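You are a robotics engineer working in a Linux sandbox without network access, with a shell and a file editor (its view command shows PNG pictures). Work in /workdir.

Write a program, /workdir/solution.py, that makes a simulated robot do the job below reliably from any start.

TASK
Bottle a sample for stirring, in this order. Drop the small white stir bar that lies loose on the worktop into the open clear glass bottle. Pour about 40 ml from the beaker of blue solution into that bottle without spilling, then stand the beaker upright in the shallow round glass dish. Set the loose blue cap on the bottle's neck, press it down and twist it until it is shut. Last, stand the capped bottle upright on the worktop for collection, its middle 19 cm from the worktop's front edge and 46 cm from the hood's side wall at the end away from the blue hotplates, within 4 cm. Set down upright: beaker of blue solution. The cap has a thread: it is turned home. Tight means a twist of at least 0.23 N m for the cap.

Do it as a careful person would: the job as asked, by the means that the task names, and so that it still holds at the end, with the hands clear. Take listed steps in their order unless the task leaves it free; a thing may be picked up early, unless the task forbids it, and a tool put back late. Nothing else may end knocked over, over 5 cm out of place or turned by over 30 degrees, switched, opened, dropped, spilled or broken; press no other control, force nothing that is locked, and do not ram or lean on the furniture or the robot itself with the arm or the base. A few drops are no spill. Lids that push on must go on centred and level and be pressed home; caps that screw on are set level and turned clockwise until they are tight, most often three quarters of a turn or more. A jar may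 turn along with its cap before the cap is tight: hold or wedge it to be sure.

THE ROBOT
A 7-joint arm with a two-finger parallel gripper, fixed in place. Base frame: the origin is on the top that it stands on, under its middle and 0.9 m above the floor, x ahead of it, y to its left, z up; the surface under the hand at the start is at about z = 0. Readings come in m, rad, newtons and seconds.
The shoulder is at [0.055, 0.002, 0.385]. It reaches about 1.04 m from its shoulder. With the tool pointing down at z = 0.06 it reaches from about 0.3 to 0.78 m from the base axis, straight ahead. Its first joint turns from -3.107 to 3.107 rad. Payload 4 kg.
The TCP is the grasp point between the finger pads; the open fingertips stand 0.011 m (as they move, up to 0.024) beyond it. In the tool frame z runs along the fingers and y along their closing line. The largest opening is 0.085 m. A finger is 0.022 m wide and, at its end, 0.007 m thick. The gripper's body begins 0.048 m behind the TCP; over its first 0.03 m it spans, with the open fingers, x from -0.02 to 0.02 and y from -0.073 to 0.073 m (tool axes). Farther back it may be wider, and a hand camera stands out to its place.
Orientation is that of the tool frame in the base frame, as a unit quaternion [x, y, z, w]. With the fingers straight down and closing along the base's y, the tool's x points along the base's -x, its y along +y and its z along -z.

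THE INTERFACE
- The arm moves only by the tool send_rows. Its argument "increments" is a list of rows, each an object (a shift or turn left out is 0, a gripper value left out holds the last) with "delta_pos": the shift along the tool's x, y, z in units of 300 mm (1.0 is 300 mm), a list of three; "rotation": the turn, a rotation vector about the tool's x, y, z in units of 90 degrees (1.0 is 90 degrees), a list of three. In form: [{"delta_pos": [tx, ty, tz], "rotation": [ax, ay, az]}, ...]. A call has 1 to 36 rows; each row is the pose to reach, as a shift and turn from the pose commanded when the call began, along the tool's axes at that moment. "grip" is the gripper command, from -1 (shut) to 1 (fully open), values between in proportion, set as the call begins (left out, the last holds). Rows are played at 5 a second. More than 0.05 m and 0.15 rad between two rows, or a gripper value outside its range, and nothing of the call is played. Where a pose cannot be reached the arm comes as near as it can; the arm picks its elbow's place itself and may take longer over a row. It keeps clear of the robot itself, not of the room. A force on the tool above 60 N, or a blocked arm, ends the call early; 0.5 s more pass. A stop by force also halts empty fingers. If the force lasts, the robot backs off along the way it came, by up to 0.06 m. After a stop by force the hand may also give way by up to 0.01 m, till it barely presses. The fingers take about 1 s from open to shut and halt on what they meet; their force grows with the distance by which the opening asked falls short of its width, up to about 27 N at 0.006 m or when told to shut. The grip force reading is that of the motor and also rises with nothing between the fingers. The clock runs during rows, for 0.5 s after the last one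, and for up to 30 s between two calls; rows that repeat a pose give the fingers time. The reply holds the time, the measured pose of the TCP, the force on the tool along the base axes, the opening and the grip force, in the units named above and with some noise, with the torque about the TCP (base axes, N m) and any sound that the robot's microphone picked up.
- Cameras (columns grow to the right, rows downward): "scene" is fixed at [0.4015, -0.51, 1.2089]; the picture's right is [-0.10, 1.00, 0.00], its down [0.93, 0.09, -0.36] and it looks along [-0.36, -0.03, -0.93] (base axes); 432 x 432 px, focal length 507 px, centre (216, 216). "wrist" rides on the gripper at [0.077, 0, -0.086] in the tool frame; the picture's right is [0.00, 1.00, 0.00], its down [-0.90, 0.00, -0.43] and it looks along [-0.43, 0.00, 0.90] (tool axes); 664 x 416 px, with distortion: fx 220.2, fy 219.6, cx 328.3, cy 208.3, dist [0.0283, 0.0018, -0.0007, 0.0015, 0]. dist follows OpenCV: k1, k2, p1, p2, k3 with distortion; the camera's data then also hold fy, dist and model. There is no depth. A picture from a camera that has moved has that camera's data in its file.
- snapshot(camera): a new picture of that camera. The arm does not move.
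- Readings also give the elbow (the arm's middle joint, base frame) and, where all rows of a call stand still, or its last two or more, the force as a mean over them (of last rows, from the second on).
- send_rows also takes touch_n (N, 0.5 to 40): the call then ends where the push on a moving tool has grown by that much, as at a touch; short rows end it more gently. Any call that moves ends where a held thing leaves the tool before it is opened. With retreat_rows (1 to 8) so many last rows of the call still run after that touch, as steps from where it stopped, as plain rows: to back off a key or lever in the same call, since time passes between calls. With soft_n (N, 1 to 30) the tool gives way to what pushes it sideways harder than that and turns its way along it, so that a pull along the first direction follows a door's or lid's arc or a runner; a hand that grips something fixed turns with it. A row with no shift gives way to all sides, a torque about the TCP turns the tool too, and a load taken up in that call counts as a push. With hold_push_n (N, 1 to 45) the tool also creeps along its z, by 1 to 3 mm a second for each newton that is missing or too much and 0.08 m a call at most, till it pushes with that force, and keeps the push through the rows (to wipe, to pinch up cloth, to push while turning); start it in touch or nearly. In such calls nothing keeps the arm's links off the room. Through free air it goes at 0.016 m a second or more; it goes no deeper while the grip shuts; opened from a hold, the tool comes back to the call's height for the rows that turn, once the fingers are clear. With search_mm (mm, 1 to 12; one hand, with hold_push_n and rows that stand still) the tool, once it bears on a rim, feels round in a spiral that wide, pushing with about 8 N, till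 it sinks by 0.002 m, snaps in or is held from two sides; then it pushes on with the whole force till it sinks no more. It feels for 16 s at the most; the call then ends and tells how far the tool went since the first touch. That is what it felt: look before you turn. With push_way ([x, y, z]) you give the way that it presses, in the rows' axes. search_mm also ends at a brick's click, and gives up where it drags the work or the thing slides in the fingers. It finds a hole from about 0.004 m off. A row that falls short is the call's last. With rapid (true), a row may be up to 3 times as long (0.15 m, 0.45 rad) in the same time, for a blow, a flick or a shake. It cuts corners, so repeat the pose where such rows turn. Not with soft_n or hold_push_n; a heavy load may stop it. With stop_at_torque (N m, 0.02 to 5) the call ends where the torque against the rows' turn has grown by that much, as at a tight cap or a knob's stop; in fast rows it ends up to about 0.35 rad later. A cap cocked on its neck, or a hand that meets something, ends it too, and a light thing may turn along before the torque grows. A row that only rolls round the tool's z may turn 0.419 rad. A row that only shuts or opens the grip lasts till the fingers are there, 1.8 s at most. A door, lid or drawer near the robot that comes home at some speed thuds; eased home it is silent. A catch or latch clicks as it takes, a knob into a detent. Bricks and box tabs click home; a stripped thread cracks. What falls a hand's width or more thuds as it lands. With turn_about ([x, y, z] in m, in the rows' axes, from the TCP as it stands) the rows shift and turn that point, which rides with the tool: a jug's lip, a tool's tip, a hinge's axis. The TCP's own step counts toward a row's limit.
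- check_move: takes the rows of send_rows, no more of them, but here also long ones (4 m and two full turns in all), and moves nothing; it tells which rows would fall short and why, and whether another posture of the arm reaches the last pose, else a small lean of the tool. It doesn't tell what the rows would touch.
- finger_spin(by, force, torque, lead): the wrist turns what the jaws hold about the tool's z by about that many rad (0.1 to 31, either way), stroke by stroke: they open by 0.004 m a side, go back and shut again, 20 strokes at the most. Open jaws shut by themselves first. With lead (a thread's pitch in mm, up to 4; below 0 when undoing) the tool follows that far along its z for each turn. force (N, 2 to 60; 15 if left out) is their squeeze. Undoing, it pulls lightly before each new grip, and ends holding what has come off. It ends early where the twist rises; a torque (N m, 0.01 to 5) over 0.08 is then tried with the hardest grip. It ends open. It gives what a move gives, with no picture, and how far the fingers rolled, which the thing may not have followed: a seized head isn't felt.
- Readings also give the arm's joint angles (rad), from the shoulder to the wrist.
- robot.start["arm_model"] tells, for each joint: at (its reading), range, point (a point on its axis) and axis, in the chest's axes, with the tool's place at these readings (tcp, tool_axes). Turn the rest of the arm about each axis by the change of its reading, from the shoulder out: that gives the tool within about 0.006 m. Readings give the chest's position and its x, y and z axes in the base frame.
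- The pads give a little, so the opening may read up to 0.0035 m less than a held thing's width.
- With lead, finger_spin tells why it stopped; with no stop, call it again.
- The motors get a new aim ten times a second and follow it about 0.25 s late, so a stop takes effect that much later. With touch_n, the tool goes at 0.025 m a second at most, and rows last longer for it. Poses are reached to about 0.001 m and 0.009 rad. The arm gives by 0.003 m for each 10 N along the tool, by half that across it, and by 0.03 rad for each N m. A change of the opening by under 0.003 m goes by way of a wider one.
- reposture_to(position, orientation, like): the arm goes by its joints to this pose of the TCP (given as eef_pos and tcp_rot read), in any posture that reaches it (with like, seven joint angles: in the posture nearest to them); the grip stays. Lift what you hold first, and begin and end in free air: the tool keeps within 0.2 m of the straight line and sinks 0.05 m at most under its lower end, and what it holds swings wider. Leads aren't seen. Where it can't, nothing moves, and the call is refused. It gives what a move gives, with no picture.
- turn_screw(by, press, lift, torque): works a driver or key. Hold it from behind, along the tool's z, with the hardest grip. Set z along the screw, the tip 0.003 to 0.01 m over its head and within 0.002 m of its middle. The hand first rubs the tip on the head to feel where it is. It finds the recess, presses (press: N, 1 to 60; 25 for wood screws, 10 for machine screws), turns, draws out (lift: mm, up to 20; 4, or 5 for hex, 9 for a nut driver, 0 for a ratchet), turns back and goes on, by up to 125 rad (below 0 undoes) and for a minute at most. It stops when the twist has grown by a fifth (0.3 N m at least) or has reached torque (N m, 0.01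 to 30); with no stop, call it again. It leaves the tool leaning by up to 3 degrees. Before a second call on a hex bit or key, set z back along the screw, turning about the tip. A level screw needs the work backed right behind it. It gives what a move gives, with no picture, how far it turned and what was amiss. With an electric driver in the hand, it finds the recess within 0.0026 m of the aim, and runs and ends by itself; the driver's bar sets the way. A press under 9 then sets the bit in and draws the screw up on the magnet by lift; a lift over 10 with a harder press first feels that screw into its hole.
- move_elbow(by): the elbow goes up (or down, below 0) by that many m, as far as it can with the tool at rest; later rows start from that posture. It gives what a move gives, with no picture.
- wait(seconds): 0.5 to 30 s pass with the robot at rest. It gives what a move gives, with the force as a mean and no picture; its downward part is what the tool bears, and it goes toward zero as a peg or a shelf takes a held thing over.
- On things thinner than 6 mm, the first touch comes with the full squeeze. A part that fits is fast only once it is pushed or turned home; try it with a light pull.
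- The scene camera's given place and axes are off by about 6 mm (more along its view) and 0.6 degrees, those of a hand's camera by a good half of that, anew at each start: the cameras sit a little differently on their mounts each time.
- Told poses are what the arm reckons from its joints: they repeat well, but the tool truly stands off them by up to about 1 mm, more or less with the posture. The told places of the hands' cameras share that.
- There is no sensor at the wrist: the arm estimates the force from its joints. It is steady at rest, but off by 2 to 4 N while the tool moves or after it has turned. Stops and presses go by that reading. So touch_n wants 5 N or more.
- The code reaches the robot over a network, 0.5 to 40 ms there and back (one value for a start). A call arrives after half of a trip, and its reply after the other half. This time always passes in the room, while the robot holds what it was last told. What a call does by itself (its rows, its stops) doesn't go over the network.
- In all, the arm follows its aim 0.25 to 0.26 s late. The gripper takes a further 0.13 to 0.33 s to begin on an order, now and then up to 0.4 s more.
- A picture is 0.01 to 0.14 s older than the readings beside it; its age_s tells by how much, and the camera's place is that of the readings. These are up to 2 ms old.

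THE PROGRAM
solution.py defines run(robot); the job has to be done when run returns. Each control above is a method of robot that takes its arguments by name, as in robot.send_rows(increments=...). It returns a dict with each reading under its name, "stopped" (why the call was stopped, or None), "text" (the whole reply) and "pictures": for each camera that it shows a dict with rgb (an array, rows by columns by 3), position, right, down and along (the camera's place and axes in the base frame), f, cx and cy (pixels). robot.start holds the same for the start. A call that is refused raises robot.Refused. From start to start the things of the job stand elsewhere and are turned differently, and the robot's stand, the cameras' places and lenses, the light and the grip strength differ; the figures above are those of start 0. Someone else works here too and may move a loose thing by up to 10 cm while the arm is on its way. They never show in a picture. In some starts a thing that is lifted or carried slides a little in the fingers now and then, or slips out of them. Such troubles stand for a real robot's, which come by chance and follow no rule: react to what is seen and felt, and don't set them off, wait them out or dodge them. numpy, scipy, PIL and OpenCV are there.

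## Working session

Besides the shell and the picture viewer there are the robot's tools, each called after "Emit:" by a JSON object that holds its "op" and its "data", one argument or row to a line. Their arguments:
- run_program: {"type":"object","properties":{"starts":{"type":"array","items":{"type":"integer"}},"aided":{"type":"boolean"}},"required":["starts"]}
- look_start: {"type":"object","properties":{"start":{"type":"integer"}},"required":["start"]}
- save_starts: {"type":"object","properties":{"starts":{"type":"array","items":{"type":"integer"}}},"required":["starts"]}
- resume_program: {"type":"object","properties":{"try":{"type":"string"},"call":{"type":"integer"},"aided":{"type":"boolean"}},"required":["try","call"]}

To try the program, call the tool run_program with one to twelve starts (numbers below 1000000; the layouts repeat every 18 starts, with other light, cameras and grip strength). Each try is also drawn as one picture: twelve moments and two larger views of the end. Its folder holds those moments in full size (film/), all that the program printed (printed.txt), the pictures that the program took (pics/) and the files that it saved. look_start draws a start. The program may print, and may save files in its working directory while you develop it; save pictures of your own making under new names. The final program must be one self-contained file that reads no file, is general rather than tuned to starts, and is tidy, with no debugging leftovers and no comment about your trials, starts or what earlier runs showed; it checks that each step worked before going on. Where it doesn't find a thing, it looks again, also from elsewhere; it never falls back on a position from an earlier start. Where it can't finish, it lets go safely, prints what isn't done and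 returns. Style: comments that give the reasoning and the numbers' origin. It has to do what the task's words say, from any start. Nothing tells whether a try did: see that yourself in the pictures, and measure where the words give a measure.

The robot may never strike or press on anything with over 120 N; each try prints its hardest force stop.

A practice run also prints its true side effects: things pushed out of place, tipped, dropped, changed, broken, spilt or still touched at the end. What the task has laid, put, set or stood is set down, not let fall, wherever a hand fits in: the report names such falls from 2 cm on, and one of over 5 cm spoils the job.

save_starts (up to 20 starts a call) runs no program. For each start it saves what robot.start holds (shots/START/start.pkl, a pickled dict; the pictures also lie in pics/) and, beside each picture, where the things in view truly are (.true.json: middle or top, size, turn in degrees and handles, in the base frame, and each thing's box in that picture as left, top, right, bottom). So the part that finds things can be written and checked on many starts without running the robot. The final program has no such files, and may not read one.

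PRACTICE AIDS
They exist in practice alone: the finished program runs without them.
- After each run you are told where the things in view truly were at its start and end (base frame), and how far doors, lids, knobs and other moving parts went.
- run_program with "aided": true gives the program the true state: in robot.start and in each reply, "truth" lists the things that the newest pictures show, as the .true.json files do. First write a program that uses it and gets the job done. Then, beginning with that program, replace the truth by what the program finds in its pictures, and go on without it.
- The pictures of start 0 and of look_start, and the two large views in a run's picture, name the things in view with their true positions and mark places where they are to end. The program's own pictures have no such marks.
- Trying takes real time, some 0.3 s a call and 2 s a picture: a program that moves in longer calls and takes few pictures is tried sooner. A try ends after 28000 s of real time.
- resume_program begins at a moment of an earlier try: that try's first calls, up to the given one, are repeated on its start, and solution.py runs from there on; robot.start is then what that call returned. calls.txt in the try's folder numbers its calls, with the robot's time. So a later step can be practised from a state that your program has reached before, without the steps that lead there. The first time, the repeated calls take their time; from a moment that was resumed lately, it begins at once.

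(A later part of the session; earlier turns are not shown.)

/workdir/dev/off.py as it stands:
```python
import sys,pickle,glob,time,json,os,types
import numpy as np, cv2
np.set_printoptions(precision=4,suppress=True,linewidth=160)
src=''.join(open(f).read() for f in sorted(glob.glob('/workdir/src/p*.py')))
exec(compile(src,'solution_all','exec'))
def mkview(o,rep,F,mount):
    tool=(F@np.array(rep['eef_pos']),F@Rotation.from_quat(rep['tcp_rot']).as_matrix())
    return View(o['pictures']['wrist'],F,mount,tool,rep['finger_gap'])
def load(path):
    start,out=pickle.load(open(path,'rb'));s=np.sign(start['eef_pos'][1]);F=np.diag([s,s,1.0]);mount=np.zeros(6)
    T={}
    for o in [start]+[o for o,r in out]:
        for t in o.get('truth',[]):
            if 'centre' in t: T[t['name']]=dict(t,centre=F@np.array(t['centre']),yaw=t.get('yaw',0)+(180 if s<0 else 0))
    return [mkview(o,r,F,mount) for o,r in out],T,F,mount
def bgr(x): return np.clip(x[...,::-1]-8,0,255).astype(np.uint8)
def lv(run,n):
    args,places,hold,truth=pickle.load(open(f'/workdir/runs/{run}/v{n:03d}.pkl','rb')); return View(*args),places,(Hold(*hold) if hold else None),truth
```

```bash
cd /workdir && cat src/p2_view.py src/p3_find.py; cat dev/log.py
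```

```text
# ---------------------------------------------------------------- pictures

class View:
    """A wrist picture with its camera in the hood frame. mount holds the shift (m) and
    turn (rad), in the camera's own axes, by which its told place is off; all views share it."""

    def __init__(self, picture, frame, mount, tool, gap, load=NOTHING):
        # Contrasts are taken as logs, which the light's strength drops out of; the 8 tames the grain in black.
        self.rgb = picture['rgb'].astype(np.float32) + 8
        self.grey = np.log(self.rgb.mean(2))
        self.told = (frame @ np.array(picture['position']),
                     frame @ np.column_stack([picture[k] for k in ('right', 'down', 'along')]))
        self.matrix = np.array([[picture['f'], 0, picture['cx']],
                                [0, picture.get('fy', picture['f']), picture['cy']], [0, 0, 1.0]])
        self.dist = np.array(picture.get('dist', np.zeros(5)), float)
        self.mount, self.tool = mount, tool
        self.open = self.past_hand(gap, load)
        # The worktop's colour takes the camera's colour cast out of what counts as blue.
        floor = grid(-0.08, 0.14, 0.25, 1.0, 0.0, 0.01)
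        colours = self.sample(self.rgb, floor)[self.sees(floor)]
        self.worktop = np.median(colours if len(colours) > 20 else self.rgb[self.open > 0], 0)
        self.white = np.log(self.rgb[..., 2])
        self.blue = np.log(self.rgb[..., 2] / self.rgb[..., 0] * self.worktop[0] / self.worktop[2])

    def camera(self, mount=None):
        mount = self.mount if mount is None else mount
        return self.told[0] + self.told[1] @ mount[:3], self.told[1] @ turn(mount[3:])

    def project(self, p):
        position, axes = self.camera()
        x, y, depth = (axes.T @ (p - position).reshape(-1, 3).T).astype(np.float32)
        depth = np.maximum(depth, 1e-3)
        x, y = np.clip(x / depth, -3, 3), np.clip(y / depth, -3, 3)
        k1, k2, p1, p2, k3 = self.dist.tolist()
        (fx, _, cx), (_, fy, cy), _ = self.matrix.tolist()
        r = x * x + y * y
        g = 1 + r * (k1 + r * (k2 + r * k3))
        x, y = x * g + 2 * p1 * x * y + p2 * (r + 2 * x * x), y * g + p1 * (r + 2 * y * y) + 2 * p2 * x * y
        return np.stack([fx * x + cx, fy * y + cy], -1).reshape(p.shape[:-1] + (2,))

    def rays(self, pixels):
        """Directions through pixels, in the camera's axes."""
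        flat = cv2.undistortPoints(np.array(pixels, float).reshape(-1, 1, 2), self.matrix, self.dist)[:, 0]
        return np.c_[flat, np.ones(len(flat))]

    def onto(self, rays, point, normal=UP, mount=None):
        """Where rays meet the plane through point."""
        position, axes = self.camera(mount)
        d = rays @ axes.T
        return position + d * ((point - position) @ normal / (d @ normal))[:, None]

    def sample(self, image, p):
        return cv2.remap(image, self.project(p), None, cv2.INTER_LINEAR, borderMode=cv2.BORDER_CONSTANT)

    def sees(self, p):
        return self.sample(self.open, p) > 0.99

    def past_hand(self, gap, load):
        """1 where the room is in view, 0 where fingers, linkage, palm or the thing held are."""
        tip, half = finger_tip(gap), gap / 2
        parts = [[(x, y, z) for x in (-0.037, 0.037) for y in (-0.04, 0.04) for z in (-0.075, -0.06)]]
        # Pad, finger and knuckle of one side: half their width, and their corners as (y, z).
        links = [(0.011, [(half, tip), (half + 0.007, tip), (half, tip - 0.04), (half + 0.01, tip - 0.04)]),
                 (0.014, [(half + 0.008, tip - 0.02), (half + 0.004, tip - 0.05), (half + 0.03, tip - 0.046)]),
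                 (0.02, [(half, tip - 0.046), (half + 0.012, tip - 0.046), (0.003, -0.078), (0.022, -0.078)]),
                 (0.009, [(half + 0.02, tip - 0.048), (half + 0.031, tip - 0.048), (0.03, -0.078), (0.075, -0.078)])]
        parts += [[(i * width, side * y, z) for i in (-1, 1) for y, z in corners]
                  for side in (-1, 1) for width, corners in links]
        mask = np.ones(self.grey.shape, np.uint8)
        for corners in parts + ([load] if len(load) else []):
            self.blank(mask, np.array(corners) @ self.tool[1].T + self.tool[0])
        return cv2.erode(mask, np.ones((9, 9), np.uint8)).astype(np.float32)

    def blank(self, mask, corners):
        cv2.fillConvexPoly(mask, cv2.convexHull(self.project(corners).astype(np.int32)), 0)


def grid(x0, x1, y0, y1, z, cell):
    """Points of a level plane, indexed [x, y]."""
    x, y = np.meshgrid(np.arange(x0, x1, cell), np.arange(y0, y1, cell), indexing='ij')
    return np.stack([x, y, np.full_like(x, z)], -1)


def around(centre, reach):
    return centre[0] - reach, centre[0] + reach, centre[1] - reach, centre[1] + reach


# ---------------------------------------------------------------- finding things in pictures

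# Seen from above, a glass rim is a dark ring: its radius, its height over the worktop, the
# width of its line, and the contrast (log of brightness) that the line has at the least.
Ring = namedtuple('Ring', 'radius top width contrast')
RINGS = {'bottle': Ring(0.0170, 0.138, 0.003, 0.45),
         'beaker': Ring(0.0270, 0.077, 0.002, 0.18),
         'dish': Ring(0.0431, 0.0155, 0.001, 0.06)}
# The cap's top is so high on the worktop, loose on the neck, and screwed home.
CAP_RADIUS, CAP_TOP, LOOSE_TOP, HOME_TOP = 0.0226, 0.027, 0.147, 0.143
BAR_LENGTH, BAR_RADIUS = 0.033, 0.005

# A thing in one picture: its centre, how well it fits (0 to 1), the rays to its outline, and a bar's direction.
Sighting = namedtuple('Sighting', 'view centre score rays angle', defaults=(None, 0.0))
ROUND = np.linspace(0, 2 * np.pi, 90, endpoint=False)


def circle(centre, radii, axes=np.eye(3)):
    """Points round a centre, indexed [angle, radius]."""
    spokes = np.cos(ROUND)[:, None] * axes[:, 0] + np.sin(ROUND)[:, None] * axes[:, 1]
    return centre + spokes[:, None] * np.asarray(radii)[..., None]


def annulus(inner, outer, cell):
    n = int(outer / cell) + 1
    r = np.hypot(*np.mgrid[-n:n + 1, -n:n + 1]) * cell
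    kernel = ((r >= inner) & (r <= outer)).astype(np.float32)
    return kernel / kernel.sum()


def masked_mean(image, seen, kernel, least=0.5):
    part = cv2.filter2D(seen, -1, kernel, borderType=cv2.BORDER_CONSTANT)
    total = cv2.filter2D(image * seen, -1, kernel, borderType=cv2.BORDER_CONSTANT)
    return np.where(part > least, total / np.maximum(part, least), np.nan)


def peaks(score, least, count, spacing):
    score = np.nan_to_num(score, nan=-1)
    spots = np.argwhere((score == ndimage.maximum_filter(score, spacing)) & (score > least))
    return [tuple(i) for i in sorted(spots, key=lambda i: -score[tuple(i)])[:count]]


def trace_ring(view, centre, ring, band, axes=np.eye(3)):
    """Along each spoke, the darkest line within band of the ring: its radius and its
    contrast, which is nan where the spoke is hidden."""
    pixel = np.linalg.norm(centre - view.camera()[0]) / view.matrix[0, 0]
    width, step = max(ring.width, 1.6 * pixel), pixel / 3
    offsets = np.arange(-band - 2 * width, band + 2 * width, step)
    spokes = circle(centre, ring.radius + offsets, axes)
    grey = ndimage.uniform_filter1d(view.sample(view.grey, spokes), int(width / step) | 1, axis=1)
    flank = int(round(1.1 * width / step))
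    dark = np.minimum(np.roll(grey, flank, 1), np.roll(grey, -flank, 1)) - grey
    dark[:, np.abs(offsets) > band] = -1
    contrast, place = dark.max(1), offsets[dark.argmax(1)]
    weight = np.maximum(dark - 0.5 * contrast[:, None], 0) * (np.abs(offsets - place[:, None]) < width) + 1e-9
    radii = ring.radius + (weight * offsets).sum(1) / weight.sum(1)
    return radii, np.where(view.sees(spokes).all(1), contrast, np.nan)


def fit_ring(view, centre, ring, axes=np.eye(3), band=0.004, loose=0.01, least=0.5):
    """The ring nearest to centre, or None. Its size tells its distance; loose is how far
    (m, one sigma) it may lie off the plane through centre."""
    guess, normal = centre, axes[:, 2]
    pixel = np.linalg.norm(centre - view.camera()[0]) / view.matrix[0, 0]
    noise = max(0.0004, 0.45 * pixel)
    for reach in (band, 0.002):
        radii, contrast = trace_ring(view, centre, ring, reach, axes)
        seen, good = np.isfinite(contrast), np.nan_to_num(contrast) > 0.4 * ring.contrast
        if seen.mean() < least or good.sum() < 0.5 * seen.sum():
            return None
        rays = view.rays(view.project(circle(centre, radii[:, None], axes)[good, 0]))

        def misfit(c):
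            off = np.linalg.norm(view.onto(rays, c, normal) - c, axis=1) - ring.radius
            return np.r_[off / noise, 3 * (c - guess) @ normal / loose]

        fit = optimize.least_squares(misfit, centre, loss='cauchy', x_scale=0.001, max_nfev=15)
        centre, inside = fit.x, np.abs(fit.fun[:-1]) < 2
    strength = min(1.0, np.median(contrast[seen]) / ring.contrast)
    return Sighting(view, centre, inside.sum() / seen.sum() * strength ** 2, rays[inside])


def ring_sightings(view, name, area):
    """The picture is laid on the plane of the rim, where the rim is a true circle; the best few spots are fitted."""
    ring, cell = RINGS[name], 0.0015
    plane = grid(*area, ring.top, cell)
    seen = view.sees(plane).astype(np.float32)
    lines = cv2.morphologyEx(view.sample(view.grey, plane), cv2.MORPH_BLACKHAT, np.ones((5, 5), np.uint8))
    lines = np.minimum(lines / (1.5 * ring.contrast), 1)
    on, inner, outer = (masked_mean(lines, seen, annulus(r - 0.0015, r + 0.0015, cell))
                        for r in ring.radius + np.array([0, -0.006, 0.006]))
    found = []
    for spot in peaks(on - (inner + outer) / 2, 0.12, 4, 9):
        sighting = fit_ring(view, plane[spot], ring)
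        if sighting and sighting.score > 0.42 and abs(sighting.centre[2] - ring.top) < 0.015:
            # The known height tells the distance better than the ring's size in one picture.
            ray = (sighting.centre - view.camera()[0]) @ view.camera()[1]
            found.append(sighting._replace(centre=view.onto(ray[None], UP * ring.top)[0]))
    return found


def spout_evidence(sighting, axes=np.eye(3)):
    """For each direction, how far the beaker's rim bulges there (the spout stands out by 4.5 mm)."""
    ring = RINGS['beaker']
    radii, contrast = trace_ring(sighting.view, sighting.centre, ring._replace(radius=ring.radius + 0.002),
                                 0.004, axes)
    good = np.nan_to_num(contrast) > 0.4 * ring.contrast
    bulge = np.where(good, radii - np.median(radii[good]), 0) if good.any() else np.zeros(len(ROUND))
    return (ndimage.gaussian_filter1d(bulge, 2, mode='wrap') - ndimage.gaussian_filter1d(bulge, 12, mode='wrap'))


def blue_outline(view, centre, radii, level, axes=np.eye(3)):
    """Rays to where, going outward along each spoke, the blue ends."""
    spokes = circle(centre, radii, axes)
    blue = view.sample(view.blue, spokes)
    edge = (blue[:, :-1] > level) & (blue[:, 1:] <= level) & (view.sees(spokes)[:, 1:])
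    rows = np.flatnonzero(edge.any(1))
    last = edge.shape[1] - 1 - edge[rows, ::-1].argmax(1)
    share = (blue[rows, last] - level) / (blue[rows, last] - blue[rows, last + 1])
    points = spokes[rows, last] + share[:, None] * (spokes[rows, last + 1] - spokes[rows, last])
    return view.rays(view.project(points)) if len(rows) else np.zeros((0, 3))


def cap_sightings(view, area, top=CAP_TOP):
    """Blue patches whose outline is that of an upright cylinder of the cap's size, with 23 mm of side showing.
    Blue begins at a third more blue to red than the worktop has, about half the cap's own contrast."""
    cell = 0.002
    plane = grid(*area, top, cell)
    seen = view.sees(plane).astype(np.float32)
    blue = (view.sample(view.blue, plane) > 0.3).astype(np.float32)
    score = (masked_mean(blue, seen, annulus(0, 0.02, cell), 0.6)
             - 0.7 * masked_mean(blue, seen, annulus(0.025, 0.033, cell), 0.3))
    found = []
    for spot in peaks(ndimage.gaussian_filter(np.nan_to_num(score), 1), 0.5, 3, 15):
        rays = blue_outline(view, plane[spot], np.arange(0.012, 0.042, 0.0005), 0.33)
        if len(rays) < 45:
            continue
        upper, lower = view.onto(rays, UP * top)[:, :2], view.onto(rays, UP * (top - 0.023))[:, :2]

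        def misfit(xy):
            way = lower - upper
            share = np.clip(((xy - upper) * way).sum(1) / (way * way).sum(1), 0, 1)
            return (np.linalg.norm(upper + share[:, None] * way - xy, axis=1) - CAP_RADIUS) / 0.0007

        fit = optimize.least_squares(misfit, plane[spot][:2], loss='cauchy', x_scale=0.001, max_nfev=15)
        centre = at(fit.x, top)
        # The solution is much darker than the cap's top.
        face = np.median(view.sample(view.rgb[..., 2], circle(centre, [0.012])))
        score = (np.abs(fit.fun) < 2).mean() * min(1.0, face / view.worktop[2] / 0.75) ** 2
        if score > 0.55:
            found.append(Sighting(view, centre, score, rays))
    return found


def bar_template(angle, cell):
    """The bar from above: a bright capsule in a narrow shadow."""
    n = int(0.022 / cell)
    x, y = np.mgrid[-n:n + 1, -n:n + 1] * cell
    along, across = x * np.cos(angle) + y * np.sin(angle), y * np.cos(angle) - x * np.sin(angle)
    out = np.hypot(np.maximum(np.abs(along) - BAR_LENGTH / 2 + BAR_RADIUS, 0), across) - BAR_RADIUS
    return np.interp(out, [-0.0025, 0.0008, 0.006], [1, -0.5, 0]).astype(np.float32)


def bar_match(view, area, cell, angles, darkest):
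    """Correlation of the plane at the bar's height with the bar at each angle, indexed [angle, x, y].
    White shows best against the cream worktop in the blue channel; slow changes of light are taken out."""
    plane, window = grid(*area, 0.007, cell), (int(0.025 / cell) | 1,) * 2
    white = view.sample(view.white, plane)
    for _ in range(2):
        white = np.maximum(white, cv2.blur(white, window) - darkest)
    white -= cv2.blur(white, window)
    n = int(0.022 / cell)
    match = np.array([cv2.matchTemplate(white, bar_template(a, cell), cv2.TM_CCOEFF_NORMED) for a in angles])
    return match * ndimage.minimum_filter(view.sees(plane), n + 1)[n:-n, n:-n], plane[n:-n, n:-n]


def bar_sightings(view, area, darkest=9.0):
    """Lines count as no darker than darkest (log of brightness), which helps among the bottle's black rims."""
    coarse = rad(np.arange(0, 180, 15))
    match, plane = bar_match(view, np.add(area, [-0.022, 0.022, -0.022, 0.022]), 0.002, coarse, darkest)
    found = []
    for spot in peaks(match.max(0), 0.45, 4, 15):
        angles = coarse[match[:, spot[0], spot[1]].argmax()] + rad(np.arange(-12, 13, 2))
        fine, points = bar_match(view, around(plane[spot], 0.026), 0.0005, angles, darkest)
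        i, x, y = np.unravel_index(fine.argmax(), fine.shape)
        centre = points[x, y]
        # The bar is white, no duller than the bare worktop round it, and unlike a gleam
        # along the worktop's lip it stops short at both ends.
        middle, ring = circle(centre, [0.002]), circle(centre, [0.024])
        level, bare = np.median(view.sample(view.white, middle)), np.median(view.sample(view.white, ring))
        ends = view.sample(view.white, centre + np.multiply.outer([[-0.0115, -0.0195], [0.0115, 0.0195]],
                                                                  heading(angles[i])))
        if (fine.max() > 0.5 and level > bare - 0.02 and bare > np.log(view.worktop[2]) - 0.4
                and (ends[:, 0] - ends[:, 1]).min() > 0.04 and -0.05 < np.median(view.sample(view.blue, middle)) < 0.3):
            found.append(Sighting(view, centre, min(1.0, fine.max() / 0.8) ** 2, None, angles[i]))
    return found


def sightings(view, name, area, capped_top):
    if name == 'cap':
        return cap_sightings(view, area)
    if name == 'capped':
        return cap_sightings(view, area, capped_top)
    if name == 'bar':
        return bar_sightings(view, area)
    found = ring_sightings(view, name, area)
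    if name == 'beaker':
        # Of all beakers, the one with blue below its rim.
        found = [s for s in found if view.sample(view.blue, circle(at(s.centre, 0.02), [0.008, 0.016])).mean() > 0.15]
    return found


def agreeing(found, views, within):
    """The sightings of the place that most views agree on; a view that shows
    the place with nothing there counts against it."""
    best, best_score = [], 0.0
    for s in found:
        group = [max(near, key=lambda t: t.score) for v in views
                 if (near := [t for t in found if t.view is v and np.linalg.norm(t.centre - s.centre) < within])]
        others = [v for v in views if all(t.view is not v for t in group)]
        showing = sum(bool(v.sees(circle(s.centre, [0.03])).all()) for v in others)
        score = sum(t.score for t in group) - 0.25 * showing
        if len(group) >= 2 and score > best_score:
            best, best_score = group, score
    return best


def calibrate(mount, groups):
    """Fits the camera's mount and the rings' centres to all sightings. The mount is known to
    about 3 mm (6 along the view) and 0.35 degrees; one sighting is worth three points of 0.3 mm."""
    centres = np.array([np.mean([s.centre for s in group], 0) for _, group in groups])

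    def misfit(x):
        out = [x[:6] / [0.003, 0.003, 0.006, 0.006, 0.006, 0.006]]
        for (name, group), centre in zip(groups, x[6:].reshape(-1, 3)):
            out.append([(centre[2] - RINGS[name].top) / 0.0015])
            for s in group:
                off = np.linalg.norm(s.view.onto(s.rays, centre, UP, x[:6]) - centre, axis=1) - RINGS[name].radius
                out.append(np.arcsinh(off / 0.0007) * 0.7 / 0.3 * np.sqrt(3 / len(off)))
        return np.concatenate(out)

    x = optimize.least_squares(misfit, np.r_[mount, centres.ravel()], x_scale=0.001, max_nfev=20).x
    mount[:] = x[:6]
    return x[6:].reshape(-1, 3)


def strongest_step(profile, width):
    """Index and size of the greatest rise from one stretch of a profile to the next."""
    mean = np.convolve(profile, np.ones(width) / width, 'valid')
    rise = np.nan_to_num(mean[width:] - mean[:-width], nan=-9)
    return rise.argmax() + width, rise.max()


def median_where_seen(view, image, plane, axis):
    seen = view.sees(plane)
    values = np.ma.median(np.ma.array(view.sample(image, plane), mask=~seen), axis).filled(np.nan)
    return np.where(seen.sum(axis) >= 12, values, np.nan)


def front_edge(views):
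    """x of the step from the dull floor up to the bright worktop, or None."""
    found = []
    for view in views:
        for y in (0.3, 0.5, 0.7):
            plane = grid(-0.4, 0.0, y, y + 0.2, 0.0, 0.002)
            i, rise = strongest_step(median_where_seen(view, view.grey, plane, 1), 6)
            if rise > 0.15:
                found.append(plane[i, 0, 0])
    if len(found) < 3 or np.median(np.abs(found - np.median(found))) > 0.01:
        return None
    # The edge is rounded, so that what shows of it ends some 5 mm short.
    return np.median(found) - 0.005


def side_wall(views, front):
    """y of the step from the cream worktop to the grey wall, or None.
    A cream bead 15 mm high runs along the wall's foot."""
    best = None, 0.04
    for view in views:
        plane = grid(front + 0.08, front + 0.28, 0.8, 1.35, 0.015, 0.002)
        i, rise = strongest_step(median_where_seen(view, view.blue, plane, 0), 15)
        if rise > best[1]:
            best = plane[0, i, 1], rise
    return best[0]


def outline(name):
    """Points on a thing's outline, in its own frame: origin under its middle, x toward the spout or along the bar."""
    if name == 'bar':
        return np.array([(x, y, z) for x in (-0.0165, 0.0165) for y in (-0.005, 0.005) for z in (0, 0.01)])
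    floors = [0] + [top for _, top in BODIES[name]]
    return np.concatenate([circle(UP * z, [radius])[::6, 0] for floor, (radius, top) in zip(floors, BODIES[name])
                           for z in np.linspace(floor, top, 3)])


def clutter_points(views, places, front):
    """Points that fill the other glassware and tools behind the job's things. A cell of 4 mm is kept
    if every view shows it on a dark line (a glass rim), or every view in a colour unlike the worktop's."""
    cell = 0.004
    cells = np.mgrid[front + 0.3:front + 0.52:cell, 0.1:1.0:cell, 0.015:0.165:cell].astype(np.float32)
    p = cells.reshape(3, -1).T
    alive, votes, left = np.full(len(p), 3, np.uint8), np.zeros(len(p), int), np.arange(len(p))
    for view in views:
        lines = cv2.morphologyEx(view.grey, cv2.MORPH_BLACKHAT, np.ones((7, 7), np.uint8)) > 0.11
        colour = np.log(view.rgb / view.worktop)
        solid = (np.ptp(colour, axis=2) > 0.16) | (colour.mean(2) < -0.55)
        marks = (cv2.dilate(lines.astype(np.uint8), np.ones((5, 5), np.uint8))
                 + 2 * cv2.dilate(solid.astype(np.uint8), np.ones((3, 3), np.uint8)))
        telling = (view.open > 0).astype(np.uint8)
        for name, place in places.items():
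            view.blank(telling, outline(name) * 1.1 + at(place, 0))
        pixels = np.round(view.project(p[left])).astype(int)
        inside = (pixels >= 0).all(1) & (pixels < marks.shape[::-1]).all(1)
        u, v = pixels[inside].T
        told = left[inside][telling[v, u] > 0]
        alive[told] &= marks[v, u][telling[v, u] > 0]
        votes[told] += 1
        left = left[alive[left] > 0]
    kept = ((alive > 0) & (votes >= 3)).reshape(cells.shape[1:])
    labels, _ = ndimage.label(kept, np.ones((3, 3, 3)))
    kept &= np.bincount(labels.ravel())[labels] >= 8
    # Clear walls don't show, so all below a rim is filled in, widening by 1 in 5 like a conical flask.
    height = (kept * cells[2]).max(2)
    r = np.hypot(*np.mgrid[-7:8, -7:8]) * cell
    height = ndimage.grey_dilation(height, structure=-5 * r, mode='constant')
    for name, place in places.items():
        height[np.hypot(cells[0, ..., 0] - place[0], cells[1, ..., 0] - place[1]) < BODIES[name][0][0] + 0.008] = 0
    return p[(cells[2] <= height[..., None]).ravel()]


# ---------------------------------------------------------------- the beaker in the hand

# The beaker inside: its radius and depth, and its spout's tip in its own frame.
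BORE, DEPTH, LIP = 0.0265, 0.074, np.array([0.031, 0.0, 0.076])


def fit_circle(view, rays, centre, radius, normal=UP):
    """Centre of the circle of a known radius through the rays, and how far each passes outside it.
    It is sought close by, since a circle through the camera itself would fit any rays."""
    fit = optimize.least_squares(
        lambda d: (np.linalg.norm(view.onto(rays, centre + d, normal) - centre - d, axis=1) - radius) / 0.0004,
        np.zeros(3), bounds=(-0.03, 0.03), loss='cauchy', x_scale=0.001, max_nfev=30)
    return centre + fit.x, fit.fun * 0.0004


def held_rim(view, centre, axes):
    """Centre of the held beaker's rim and its bulge along each spoke. The beaker may have slid, so the
    dark ring is sought first. Its outer edge lies against the black fingers, so the inner one is traced,
    half a millimetre inside the bore. It is blurred by 0.6 mm, since a sharp camera shows a thin second line there."""
    near = centre + np.mgrid[-8:9, -8:9, -20:7:2].reshape(3, -1).T * 0.001 @ axes.T
    inside, on = (view.sample(view.grey, near[:, None] + circle(0, [r], axes)[:, 0]).mean(1) for r in (0.0235, 0.027))
    centre, radii = near[(inside - on).argmax()], np.arange(0.0225, 0.0315, 0.0001)
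    for _ in range(2):
        grey = ndimage.gaussian_filter1d(np.exp(view.sample(view.grey, circle(centre, radii, axes))), 6, axis=1)
        darkest = grey.min(1, keepdims=True)
        edge = radii[(grey < darkest + 0.18 * (grey[:, :1] - darkest)).argmax(1)]
        rays = view.rays(view.project(circle(centre, edge[:, None], axes)[:, 0]))
        centre, bulge = fit_circle(view, rays, centre, BORE - 0.0005, axes[:, 2])
    return centre, bulge


def held_surface(view, rim):
    """Centre of the solution's surface in the held beaker, or None; its size in the picture tells its depth.
    Shallow solution is paler, so the edge is put at a share of the blue just inside it."""
    centre, level = rim - UP * 0.045, 0.3
    for _ in range(3):
        rays = blue_outline(view, centre, np.arange(0.014, 0.034, 0.0003), level)
        if len(rays) < 45:
            return None
        centre, off = fit_circle(view, rays, centre, BORE)
        level = 0.35 * np.median(view.sample(view.blue, circle(centre, [BORE - 0.001])))
    return centre if (np.abs(off) < 0.0008).mean() > 0.5 else None


def tilt_that_keeps(ml):
    """The tilt at which the beaker holds just so much: the cylinder's part below a level through the lip."""
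    x, tilts = np.linspace(-BORE, BORE, 200), rad(np.arange(85, 30, -0.5))
    depth = np.maximum(DEPTH - np.outer(np.tan(tilts), BORE - x), 0)
    return np.interp(ml, 1e6 * (x[1] - x[0]) * depth @ (2 * np.sqrt(BORE ** 2 - x ** 2)), tilts)


# ---- development logging
import pickle as _pk, time as _tm, traceback as _tb
_NAMES={'bottle':'sample bottle','beaker':'beaker of blue solution','dish':'glass dish','cap':'cap','bar':'long stir bar','capped':'cap'}
_SKIP=('clock','eef_pos','tcp_rot','contact_force','torque','finger_gap','finger_force','elbow','chest position','chest axes',"joints allow a turn about the tool's z of",'joint angles','mean force','truth')
_L=open('log.txt','w'); _S={'n':0,'truth':{},'t0':_tm.time()}
def _log(*a): print(*a,file=_L,flush=True)
_print=print
def print(*a,**k):
    _print(*a,**k)
    if 'file' not in k: _log('>>',*a)
_read=Arm.read
def _r(self,reply):
    _read(self,reply); _S['clock']=reply['clock']
    ex=[l[:200] for l in reply['text'].split('\n') if l.split(':')[0] not in _SKIP and l.strip()]
    R=self.pose[1]
    _log('  %.1f'%reply['clock'],np.round(self.pose[0],4).tolist(),'az%.0f l%.0f'%(np.degrees(azimuth_of(R[:,0])),np.degrees(np.arcsin(R[2,0]))),'gap',reply['finger_gap'],'ff',reply['finger_force'],'F',np.round(self.force,1).tolist(),'Tz',reply['torque'][2],*[e for e in ex if 'head leant' not in e and 'hardest press' not in e],'q',reply['joint angles'])
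    return reply
Arm.read=_r
def _look(self):
    o=self.robot.snapshot(camera='wrist'); _S['n']+=1
    _S['truth']={t['name']:t for t in o.get('truth',[])}
    args=(o['pictures']['wrist'],self.frame,self.mount,self.arm.pose,self.arm.gap,load_of(self.hold))
    _pk.dump((args,dict(self.places),tuple(self.hold) if self.hold else None,_S['truth']),open('v%03d.pkl'%_S['n'],'wb'))
    e=[]
    for k,p in self.places.items():
        t=_S['truth'].get(_NAMES[k])
        if t: e.append('%s%s'%(k,np.round(1000*(p-self.frame@t['centre'])[:2]).astype(int).tolist()))
    if self.hold and _NAMES[self.hold.name] in _S['truth']:
        t=_S['truth'][_NAMES[self.hold.name]]; b,R=compose(self.arm.pose,self.hold.pose); c=b+R[:,2]*{'bar':0.005,'cap':0.013,'beaker':0.038,'capped':0.129}[self.hold.name]
        e.append('HELD %s yaw %s/%.0f tilt %s/%.0f'%(np.round(1000*(c-self.frame@t['centre']),1).tolist(),t['yaw'],np.degrees(azimuth_of(self.frame@R[:,0])),t['tilt'],np.degrees(np.arccos(min(1,R[2,2])))))
    c,b=_S['truth'].get('cap'),_S['truth'].get('sample bottle')
    if c and b and c['centre'][2]>0.1: e.append('REL %d z %s'%((b['yaw']-c['yaw'])%360,c['centre'][2]))
    _log('LOOK',_S['n'],*e)
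    return View(*args)
Worker.look=_look
def _wrap(cls,name,show=lambda r:''):
    f=getattr(cls,name)
    def g(self,*a,**k):
        t=_tm.process_time(); _log('CALL',name,[x for x in a if isinstance(x,(str,float,int))])
        r=f(self,*a,**k); _log('END',name,show(r),'%.1fs'%(_tm.process_time()-t)); return r
    setattr(cls,name,g)
for _n in ('seek','approach','bring','release','empty_hand'): _wrap(Worker,_n)
for _n in ('undisturbed','feel_down'): _wrap(Worker,_n,lambda r:r)
_wrap(Worker,'sight',lambda r:r and (np.round(r.centre,4).tolist(),round(r.score,2)))
_wrap(Worker,'plan',lambda r:r and 'cost %.4f'%r[0].cost)
_wrap(Job,'gauge',lambda r:round(r,1))
_wrap(Job,'stroke',lambda r:r and 'sunk %.2f twist %.2f turns %.2f drawn %.1f'%(1000*r.sunk,r.twist,r.turns,1000*r.drawn))
for _n in ('follow_mouth','contents_rest'): _wrap(Job,_n,lambda r:r)
_rp=Arm.reposture
def _rq(self,q):
    _log('REPOSTURE',np.round(q,3).tolist()); f=self.robot.reposture_to
    r=_rp(self,q)
    if not r: _log('REFUSED')
    elif np.abs(self.q-q).max()>0.1: _log('OTHER POSTURE',np.round(self.q-q,2).tolist())
    return r
Arm.reposture=_rq
_ft=Job.find_things
def _f(self,*a):
    try: _ft(self,*a)
    finally: _log('FOUND',{k:np.round(v[:2],4).tolist() for k,v in self.places.items()},{k:round(np.degrees(v)) for k,v in self.angles.items()},'mount',np.round(self.mount*1000,1).tolist(),'goal',self.goal)
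Job.find_things=_f
_run=run
def run(robot):
    try: _run(robot)
    except Exception: _log(_tb.format_exc()); raise
    _print('clock',_S['clock'],'looks',_S['n'],'real %.0f cpu %.0f'%(_tm.time()-_S['t0'],_tm.process_time()))
```

```bash
cd /workdir && ls runs | tail -14; cat dev/vm.py | head -30; grep -n ">>\|LOOK\|FOUND\|END gauge\|END plan" runs/055_start410/log.txt | cut -c1-200 | head -80
```

```text
054_start333
054_start340
054_start377
055_start401
055_start402
055_start403
055_start404
055_start405
055_start406
055_start407
055_start408
055_start409
055_start410
055_start411
# usage: vm.py cols scale crop|- run:n,n,n ...
exec(open('/workdir/dev/off.py').read())
cols,sc,crop=int(sys.argv[1]),float(sys.argv[2]),sys.argv[3]; ims=[]
for a in sys.argv[4:]:
    run,ns=a.split(':')
    for n in map(int,ns.split(',')):
        im=bgr(lv(run,n)[0].rgb)
        if crop!='-': x0,y0,x1,y1=map(int,crop.split(',')); im=im[y0:y1,x0:x1]
        im=cv2.resize(im,None,fx=sc,fy=sc,interpolation=cv2.INTER_CUBIC if sc>1 else cv2.INTER_AREA); cv2.putText(im,f'{run[:14]} {n}',(3,14),0,0.45,(0,0,255),1); ims.append(im)
while len(ims)%cols: ims.append(ims[0]*0)
cv2.imwrite('/workdir/view/a.png',np.vstack([np.hstack(ims[i:i+cols]) for i in range(0,len(ims),cols)]))
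5:LOOK 1
9:LOOK 2
13:LOOK 3
15:LOOK 4
17:LOOK 5
19:LOOK 6
21:LOOK 7
23:LOOK 8
25:LOOK 9
29:LOOK 10
31:LOOK 11
33:LOOK 12
34:FOUND {'beaker': [-0.0408, 0.7328], 'dish': [0.0355, 0.9001], 'bottle': [0.0248, 0.4903], 'cap': [0.0106, 0.6198], 'bar': [0.1306, 0.56]} {'beaker': 252, 'bar': -8} mount [0.6, 0.4, -6.0, -4.5, -2.
35:>> Next: drop the stir bar into the bottle.
38:END plan cost 0.0000 2.2s
47:LOOK 13
50:LOOK 14
61:END plan cost 0.0000 0.1s
64:LOOK 15
75:LOOK 16
77:LOOK 17
80:>> Next: pour 40 ml into the bottle.
83:END plan None 0.1s
87:END plan cost 0.0010 4.4s
91:LOOK 18
94:LOOK 19
104:END plan cost 0.0020 0.9s
118:LOOK 20
120:LOOK 21
122:LOOK 22
126:END plan cost 0.0045 9.6s
134:LOOK 23
137:LOOK 24
147:LOOK 25
148:>> Trouble: the beaker's rim does not show where the hand should hold it.
152:END plan cost 0.0000 0.0s
171:LOOK 26
173:LOOK 27
177:LOOK 28
179:LOOK 29
181:LOOK 30
183:LOOK 31
185:LOOK 32
189:LOOK 33
191:LOOK 34
193:LOOK 35
195:LOOK 36
197:LOOK 37
198:FOUND {'beaker': [-0.0363, 0.7304], 'dish': [0.0351, 0.9007], 'bottle': [0.0248, 0.4905], 'cap': [0.0105, 0.6203]} {'beaker': 184, 'bar': -8} mount [0.6, 1.3, -5.5, -1.0, -2.1, -1.0] goal [0.023 0
199:>> Next: pour 40 ml into the bottle.
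202:END plan cost 0.0022 1.2s
208:LOOK 38
211:LOOK 39
221:LOOK 40
222:END gauge 78.0 0.1s
225:END plan None 1.4s
227:END plan None 1.4s
228:>> Trouble: there is no clear way to the bottle with the beaker.
232:END plan cost 0.0000 0.1s
249:LOOK 41
253:LOOK 42
255:LOOK 43
257:LOOK 44
259:LOOK 45
261:LOOK 46
263:LOOK 47
265:LOOK 48
267:LOOK 49
271:LOOK 50
273:LOOK 51
275:LOOK 52
276:FOUND {'beaker': [-0.0366, 0.7312], 'dish': [0.0355, 0.9004], 'bottle': [0.0249, 0.4903], 'cap': [0.0107, 0.6202]} {'beaker': 180, 'bar': -8} mount [0.3, 1.2, -6.3, -2.1, -1.0, -0.9] goal [0.023 0
277:>> Next: pour 40 ml into the bottle.
280:END plan cost 0.0022 3.3s
286:LOOK 53
289:LOOK 54
299:LOOK 55
300:END gauge 76.4 0.1s
303:END plan cost 0.0000 1.0s
306:LOOK 56
```

```bash
cd /workdir && sed -n 80,150p runs/055_start410/log.txt | cut -c1-190; python3 dev/vm.py 3 0.75 - 055_start410:18,19,20,21,22,23,24,25,40
```

```text
>> Next: pour 40 ml into the bottle.
CALL approach ['beaker']
CALL plan []
END plan None 0.1s
END approach  0.1s
CALL approach ['beaker']
CALL plan []
END plan cost 0.0010 4.4s
  119.7 [-0.0402, 0.7321, 0.2148] az97 l20 gap 0.0847 ff 0.1 F [-2.0, 3.0, 0.1] Tz -0.09 q [1.312, 1.276, -1.316, 0.984, -1.766, -1.239, 2.552]
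  120.4 [-0.0413, 0.7318, 0.2148] az97 l20 gap 0.0847 ff 0.0 F [-1.8, 3.2, 0.4] Tz -0.13 q [1.314, 1.276, -1.314, 0.986, -1.765, -1.239, 2.548]
CALL undisturbed ['beaker']
LOOK 18
END undisturbed True 0.4s
  122.7 [-0.0416, 0.733, 0.1115] az97 l20 gap 0.0847 ff 0.0 F [-1.5, 0.8, -0.4] Tz -0.08 q [1.309, 1.405, -1.227, 1.044, -1.676, -1.086, 2.473]
LOOK 19
CALL sight ['beaker']
END sight ([-0.0412, 0.7336, 0.077], np.float64(0.64)) 0.1s
END approach  5.1s
CALL feel_down [10]
  126.1 [-0.0412, 0.7326, 0.0509] az97 l20 gap 0.0847 ff 0.1 F [-0.9, -0.6, -1.2] Tz -0.13 q [1.318, 1.485, -1.176, 1.038, -1.623, -1.004, 2.443]
END feel_down -0.00010000000000000286 0.0s
  128.2 [-0.0414, 0.7326, 0.0511] az97 l20 gap 0.0555 ff 31.4 F [-1.0, -0.5, -1.0] Tz -0.17 q [1.318, 1.485, -1.176, 1.038, -1.623, -1.004, 2.443]
  129.1 [-0.042, 0.7324, 0.0625] az97 l20 gap 0.0555 ff 31.3 F [0.6, -1.1, -3.2] Tz 0.2 q [1.316, 1.468, -1.183, 1.042, -1.637, -1.018, 2.447]
CALL plan []
END plan cost 0.0020 0.9s
  133.3 [-0.0416, 0.7314, 0.0632] az25 l20 gap 0.0551 ff 30.5 F [-1.1, 0.9, -4.3] Tz -0.25 q [1.691, 1.534, -1.054, 0.456, -1.705, -1.424, 1.435]
  134.3 [-0.0415, 0.7316, 0.0635] az25 l20 gap 0.0551 ff 30.9 F [-1.3, 1.1, -3.8] Tz -0.22 q [1.689, 1.532, -1.054, 0.457, -1.705, -1.424, 1.435]
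  135.2 [-0.0414, 0.7315, 0.0633] az25 l20 gap 0.0551 ff 29.9 F [-1.4, 1.1, -3.8] Tz -0.25 q [1.689, 1.534, -1.054, 0.457, -1.705, -1.424, 1.435]
CALL feel_down [6, 0.012]
  137.7 [-0.041, 0.7325, 0.0517] az25 l20 gap 0.0551 ff 30.6 F [1.7, -1.3, 0.6] Tz 0.07 stopped in row 10: the force on the tool changed by as much as was asked; the commanded pose now lies 
END feel_down 0.0006999999999999923 0.0s
CALL release []
  139.1 [-0.041, 0.7325, 0.0517] az25 l20 gap 0.0847 ff 0.1 F [1.5, -1.0, -0.2] Tz 0.07 q [1.695, 1.553, -1.052, 0.438, -1.702, -1.41, 1.44]
  141.6 [-0.0408, 0.7319, 0.2151] az25 l20 gap 0.0847 ff 0.1 F [1.2, 0.2, -0.4] Tz -0.02 q [1.735, 1.353, -1.087, 0.323, -1.745, -1.63, 1.585]
END release  0.0s
CALL seek ['beaker']
  142.5 [-0.041, 0.7318, 0.2149] az25 l20 gap 0.0847 ff 0.0 F [1.1, -0.1, -0.4] Tz 0.06 q [1.735, 1.353, -1.087, 0.325, -1.745, -1.63, 1.585]
  144.0 [-0.1043, 0.7028, 0.2348] az25 l20 gap 0.0847 ff 0.1 F [0.4, -1.4, 0.1] Tz 0.05 q [1.812, 1.314, -1.093, 0.374, -1.756, -1.684, 1.475]
LOOK 20
  145.9 [-0.0337, 0.7026, 0.235] az25 l20 gap 0.0847 ff 0.0 F [0.9, -1.2, -1.4] Tz 0.15 q [1.62, 1.262, -1.115, 0.618, -1.772, -1.628, 1.428]
LOOK 21
  147.9 [-0.1044, 0.6327, 0.2359] az25 l20 gap 0.0847 ff 0.0 F [0.1, 0.0, 0.3] Tz -0.14 q [1.639, 1.19, -1.138, 0.913, -1.817, -1.637, 1.136]
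LOOK 22
END seek  1.0s
CALL approach ['beaker']
CALL plan []
END plan cost 0.0045 9.6s
REPOSTURE [0.987, 1.3, -1.782, 1.621, -1.625, -1.636, 2.079]
  162.5 [0.0199, 0.5499, 0.2702] az90 l15 gap 0.0847 ff 0.1 F [0.8, -0.9, 1.3] Tz 0.05 q [0.976, 1.243, -1.71, 1.62, -1.677, -1.562, 2.086]
REPOSTURE [1.426, 1.037, -0.0, 1.089, -0.956, 0.934, 1.758]
  170.3 [-0.04, 0.7323, 0.2149] az150 l45 gap 0.0847 ff 0.0 F [1.1, -2.0, 4.6] Tz 0.09 q [1.4, 1.038, -0.061, 1.087, -0.899, 0.909, 1.733]
  171.2 [-0.0403, 0.733, 0.2148] az150 l45 gap 0.0847 ff 0.0 F [0.9, -1.4, 4.2] Tz 0.06 q [1.4, 1.04, -0.059, 1.084, -0.899, 0.911, 1.731]
  171.9 [-0.0402, 0.7331, 0.2152] az150 l45 gap 0.0847 ff 0.2 F [0.9, -1.4, 4.1] Tz 0.0 q [1.4, 1.04, -0.059, 1.084, -0.899, 0.911, 1.731]
CALL undisturbed ['beaker']
LOOK 23
END undisturbed True 0.3s
  174.2 [-0.0395, 0.7332, 0.1049] az150 l45 gap 0.0847 ff 0.0 F [2.3, -1.8, 3.5] Tz -0.08 q [1.379, 1.22, -0.108, 1.075, -0.96, 0.794, 1.897]
LOOK 24
CALL sight ['beaker']
END sight ([-0.0396, 0.733, 0.077], np.float64(0.91)) 0.1s
END approach  11.2s
CALL feel_down [10]
  177.6 [-0.0398, 0.7337, 0.0451] az150 l45 gap 0.0847 ff 0.1 F [-2.7, 1.5, 0.2] Tz 0.06 q [1.365, 1.335, -0.145, 1.026, -0.965, 0.747, 1.96]
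END feel_down 0.00010000000000000286 0.0s
  179.5 [-0.0399, 0.7337, 0.0454] az150 l45 gap 0.0555 ff 31.0 F [-2.4, 1.4, -0.1] Tz 0.01 q [1.365, 1.335, -0.145, 1.026, -0.965, 0.747, 1.96]
  182.0 [-0.0398, 0.7335, 0.2146] az150 l45 gap 0.0562 ff 32.1 F [-1.0, -1.3, -2.0] Tz 0.02 q [1.4, 1.042, -0.061, 1.082, -0.897, 0.911, 1.73]
CALL gauge []
LOOK 25
>> Trouble: the beaker's rim does not show where the hand should hold it.
CALL empty_hand []
  185.5 [-0.04, 0.7337, 0.2151] az150 l45 gap 0.0562 ff 31.7 F [-1.3, -1.0, -1.9] Tz 0.15 q [1.4, 1.042, -0.061, 1.08, -0.897, 0.911, 1.73]
```

View /workdir/view/a.png

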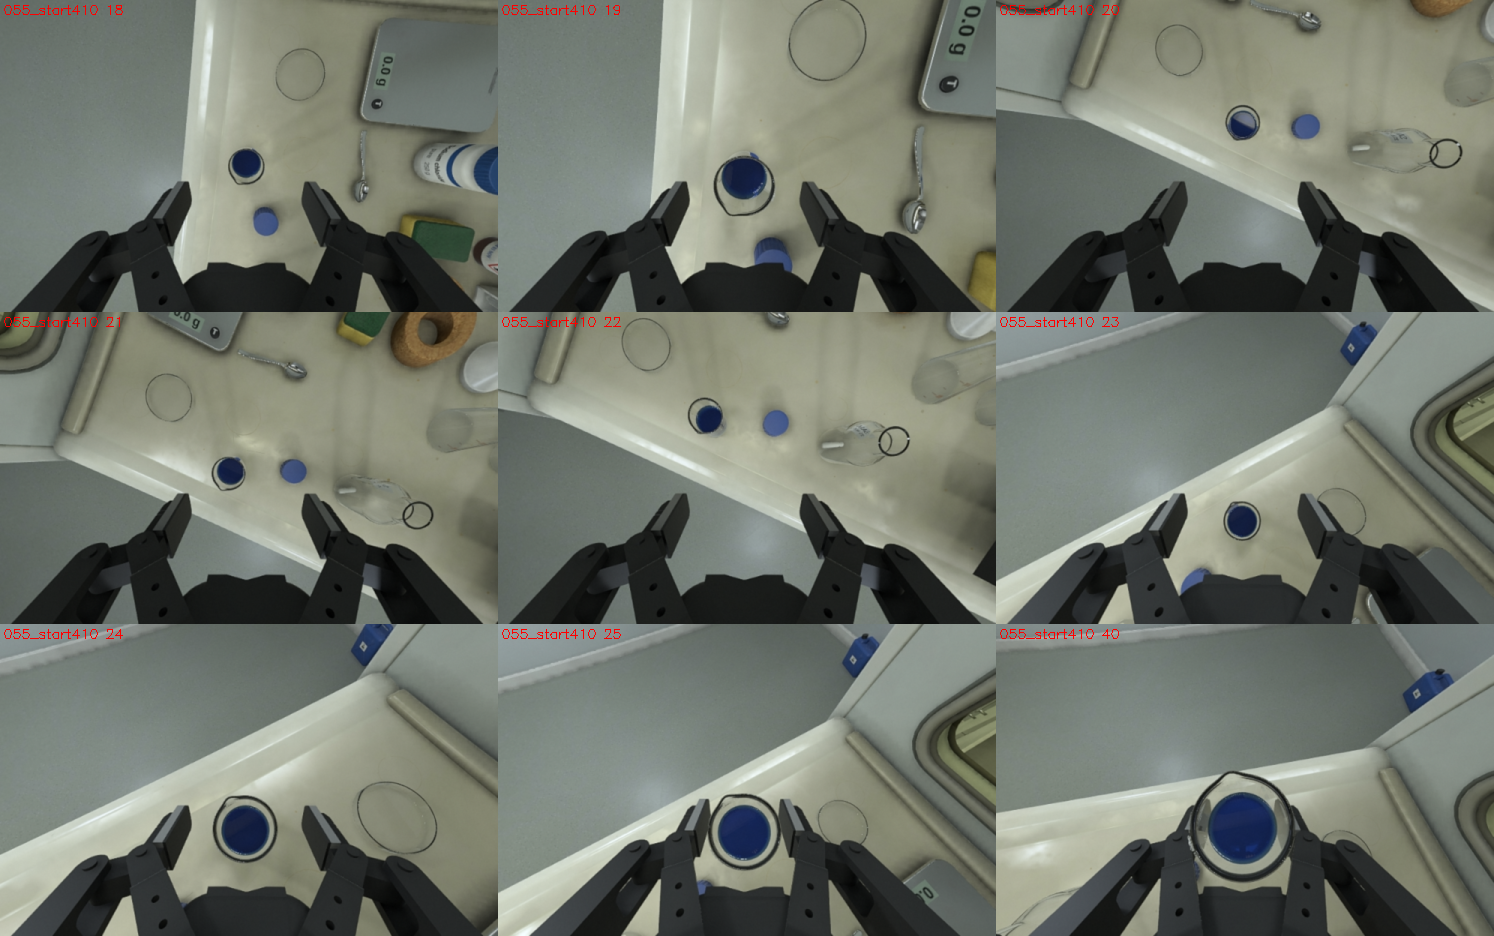

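```bash
cd /workdir && sed -n 148,172p runs/055_start410/log.txt | cut -c1-330; cat runs/055_start410/printed.txt | tail -22; python3 dev/vm.py 2 1.1 - 055_start410:24,25
```

```text
>> Trouble: the beaker's rim does not show where the hand should hold it.
CALL empty_hand []
  185.5 [-0.04, 0.7337, 0.2151] az150 l45 gap 0.0562 ff 31.7 F [-1.3, -1.0, -1.9] Tz 0.15 q [1.4, 1.042, -0.061, 1.08, -0.897, 0.911, 1.73]
CALL plan []
END plan cost 0.0000 0.0s
  186.5 [-0.0396, 0.7328, 0.2158] az150 l45 gap 0.0562 ff 31.8 F [-2.1, -0.1, -2.1] Tz 0.15 q [1.398, 1.038, -0.063, 1.086, -0.897, 0.911, 1.731]
  187.4 [-0.0396, 0.7328, 0.2156] az150 l45 gap 0.0562 ff 31.9 F [-2.1, -0.2, -2.1] Tz 0.18 q [1.398, 1.038, -0.063, 1.086, -0.897, 0.909, 1.731]
  189.8 [-0.0397, 0.7382, 0.088] az150 l46 gap 0.0559 ff 31.9 F [0.4, -2.8, 17.1] Tz 0.36 q [1.365, 1.264, -0.14, 1.049, -0.951, 0.773, 1.92]
CALL feel_down [6, 0.012]
  191.0 [-0.0395, 0.7388, 0.0869] az150 l46 gap 0.0559 ff 32.0 F [-0.9, 0.3, -0.5] Tz -0.04 stopped in row 4: the force on the tool changed by as much as was asked; the commanded pose now lies on the row's line, as far along as the tool got q [1.365, 1.265, -0.14, 1.051, -0.96, 0.77, 1.929]
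  191.9 [-0.0398, 0.7326, 0.0904] az150 l45 gap 0.0559 ff 32.1 F [-0.6, -0.3, -1.1] Tz -0.08 q [1.368, 1.248, -0.131, 1.07, -0.951, 0.773, 1.909]
  193.6 [-0.04, 0.7333, 0.0875] az150 l45 gap 0.0559 ff 31.8 F [-1.1, 0.3, 0.0] Tz -0.09 stopped in row 6: the force on the tool changed by as much as was asked; the commanded pose now lies on the row's line, as far along as the tool got q [1.367, 1.255, -0.134, 1.065, -0.948, 0.771, 1.911]
END feel_down 0.042499999999999996 0.0s
CALL release []
  194.9 [-0.04, 0.7333, 0.0874] az150 l45 gap 0.0851 ff 0.0 F [-1.2, 0.5, -0.4] Tz -0.11 q [1.367, 1.255, -0.134, 1.065, -0.948, 0.771, 1.911]
  197.0 [-0.0405, 0.7323, 0.2149] az150 l45 gap 0.0851 ff 0.0 F [0.4, -1.2, 0.3] Tz -0.25 q [1.391, 1.04, -0.079, 1.087, -0.885, 0.901, 1.726]
END release  0.0s
  197.9 [-0.0403, 0.7323, 0.2146] az150 l45 gap 0.0851 ff 0.0 F [0.2, -1.1, 0.3] Tz -0.27 q [1.391, 1.04, -0.079, 1.087, -0.885, 0.901, 1.726]
  198.6 [-0.0403, 0.7323, 0.2147] az150 l45 gap 0.0851 ff 0.1 F [0.1, -1.0, 0.3] Tz -0.21 q [1.391, 1.04, -0.079, 1.087, -0.885, 0.901, 1.726]
END empty_hand  0.1s
REPOSTURE [1.159, 0.428, -0.873, 2.146, -2.344, -0.603, 2.122]
  203.8 [-0.0217, 0.3881, 0.2473] az90 l15 gap 0.0851 ff 0.2 F [-1.4, 2.7, -3.1] Tz -0.28 q [1.119, 0.45, -0.937, 2.147, -2.288, -0.632, 2.07]
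  204.8 [-0.0226, 0.3881, 0.2473] az90 l15 gap 0.0851 ff 0.0 F [-0.4, 2.3, -3.2] Tz -0.24 q [1.108, 0.454, -0.944, 2.145, -2.297, -0.628, 2.079]
LOOK 26
  207.8 [0.0669, 0.3653, 0.2523] az20 l20 gap 0.0851 ff 0.1 F [0.0, 0.2, -3.4] Tz -0.27 q [1.403, 0.4, -0.567, 2.082, -2.388, -0.885, 1.016]
Next: drop the stir bar into the bottle.
Next: pour 40 ml into the bottle.
Trouble: the beaker's rim does not show where the hand should hold it.
Next: pour 40 ml into the bottle.
Trouble: there is no clear way to the bottle with the beaker.
Next: pour 40 ml into the bottle.
Next: stand the beaker in the dish.
Next: set the cap on the bottle.
Next: tighten the cap.
Next: stand the bottle at its place.
Next: see that bottle and bar are at rest.
Done, with 43 ml poured.
clock 685.2 looks 87 real 2126 cpu 111
```

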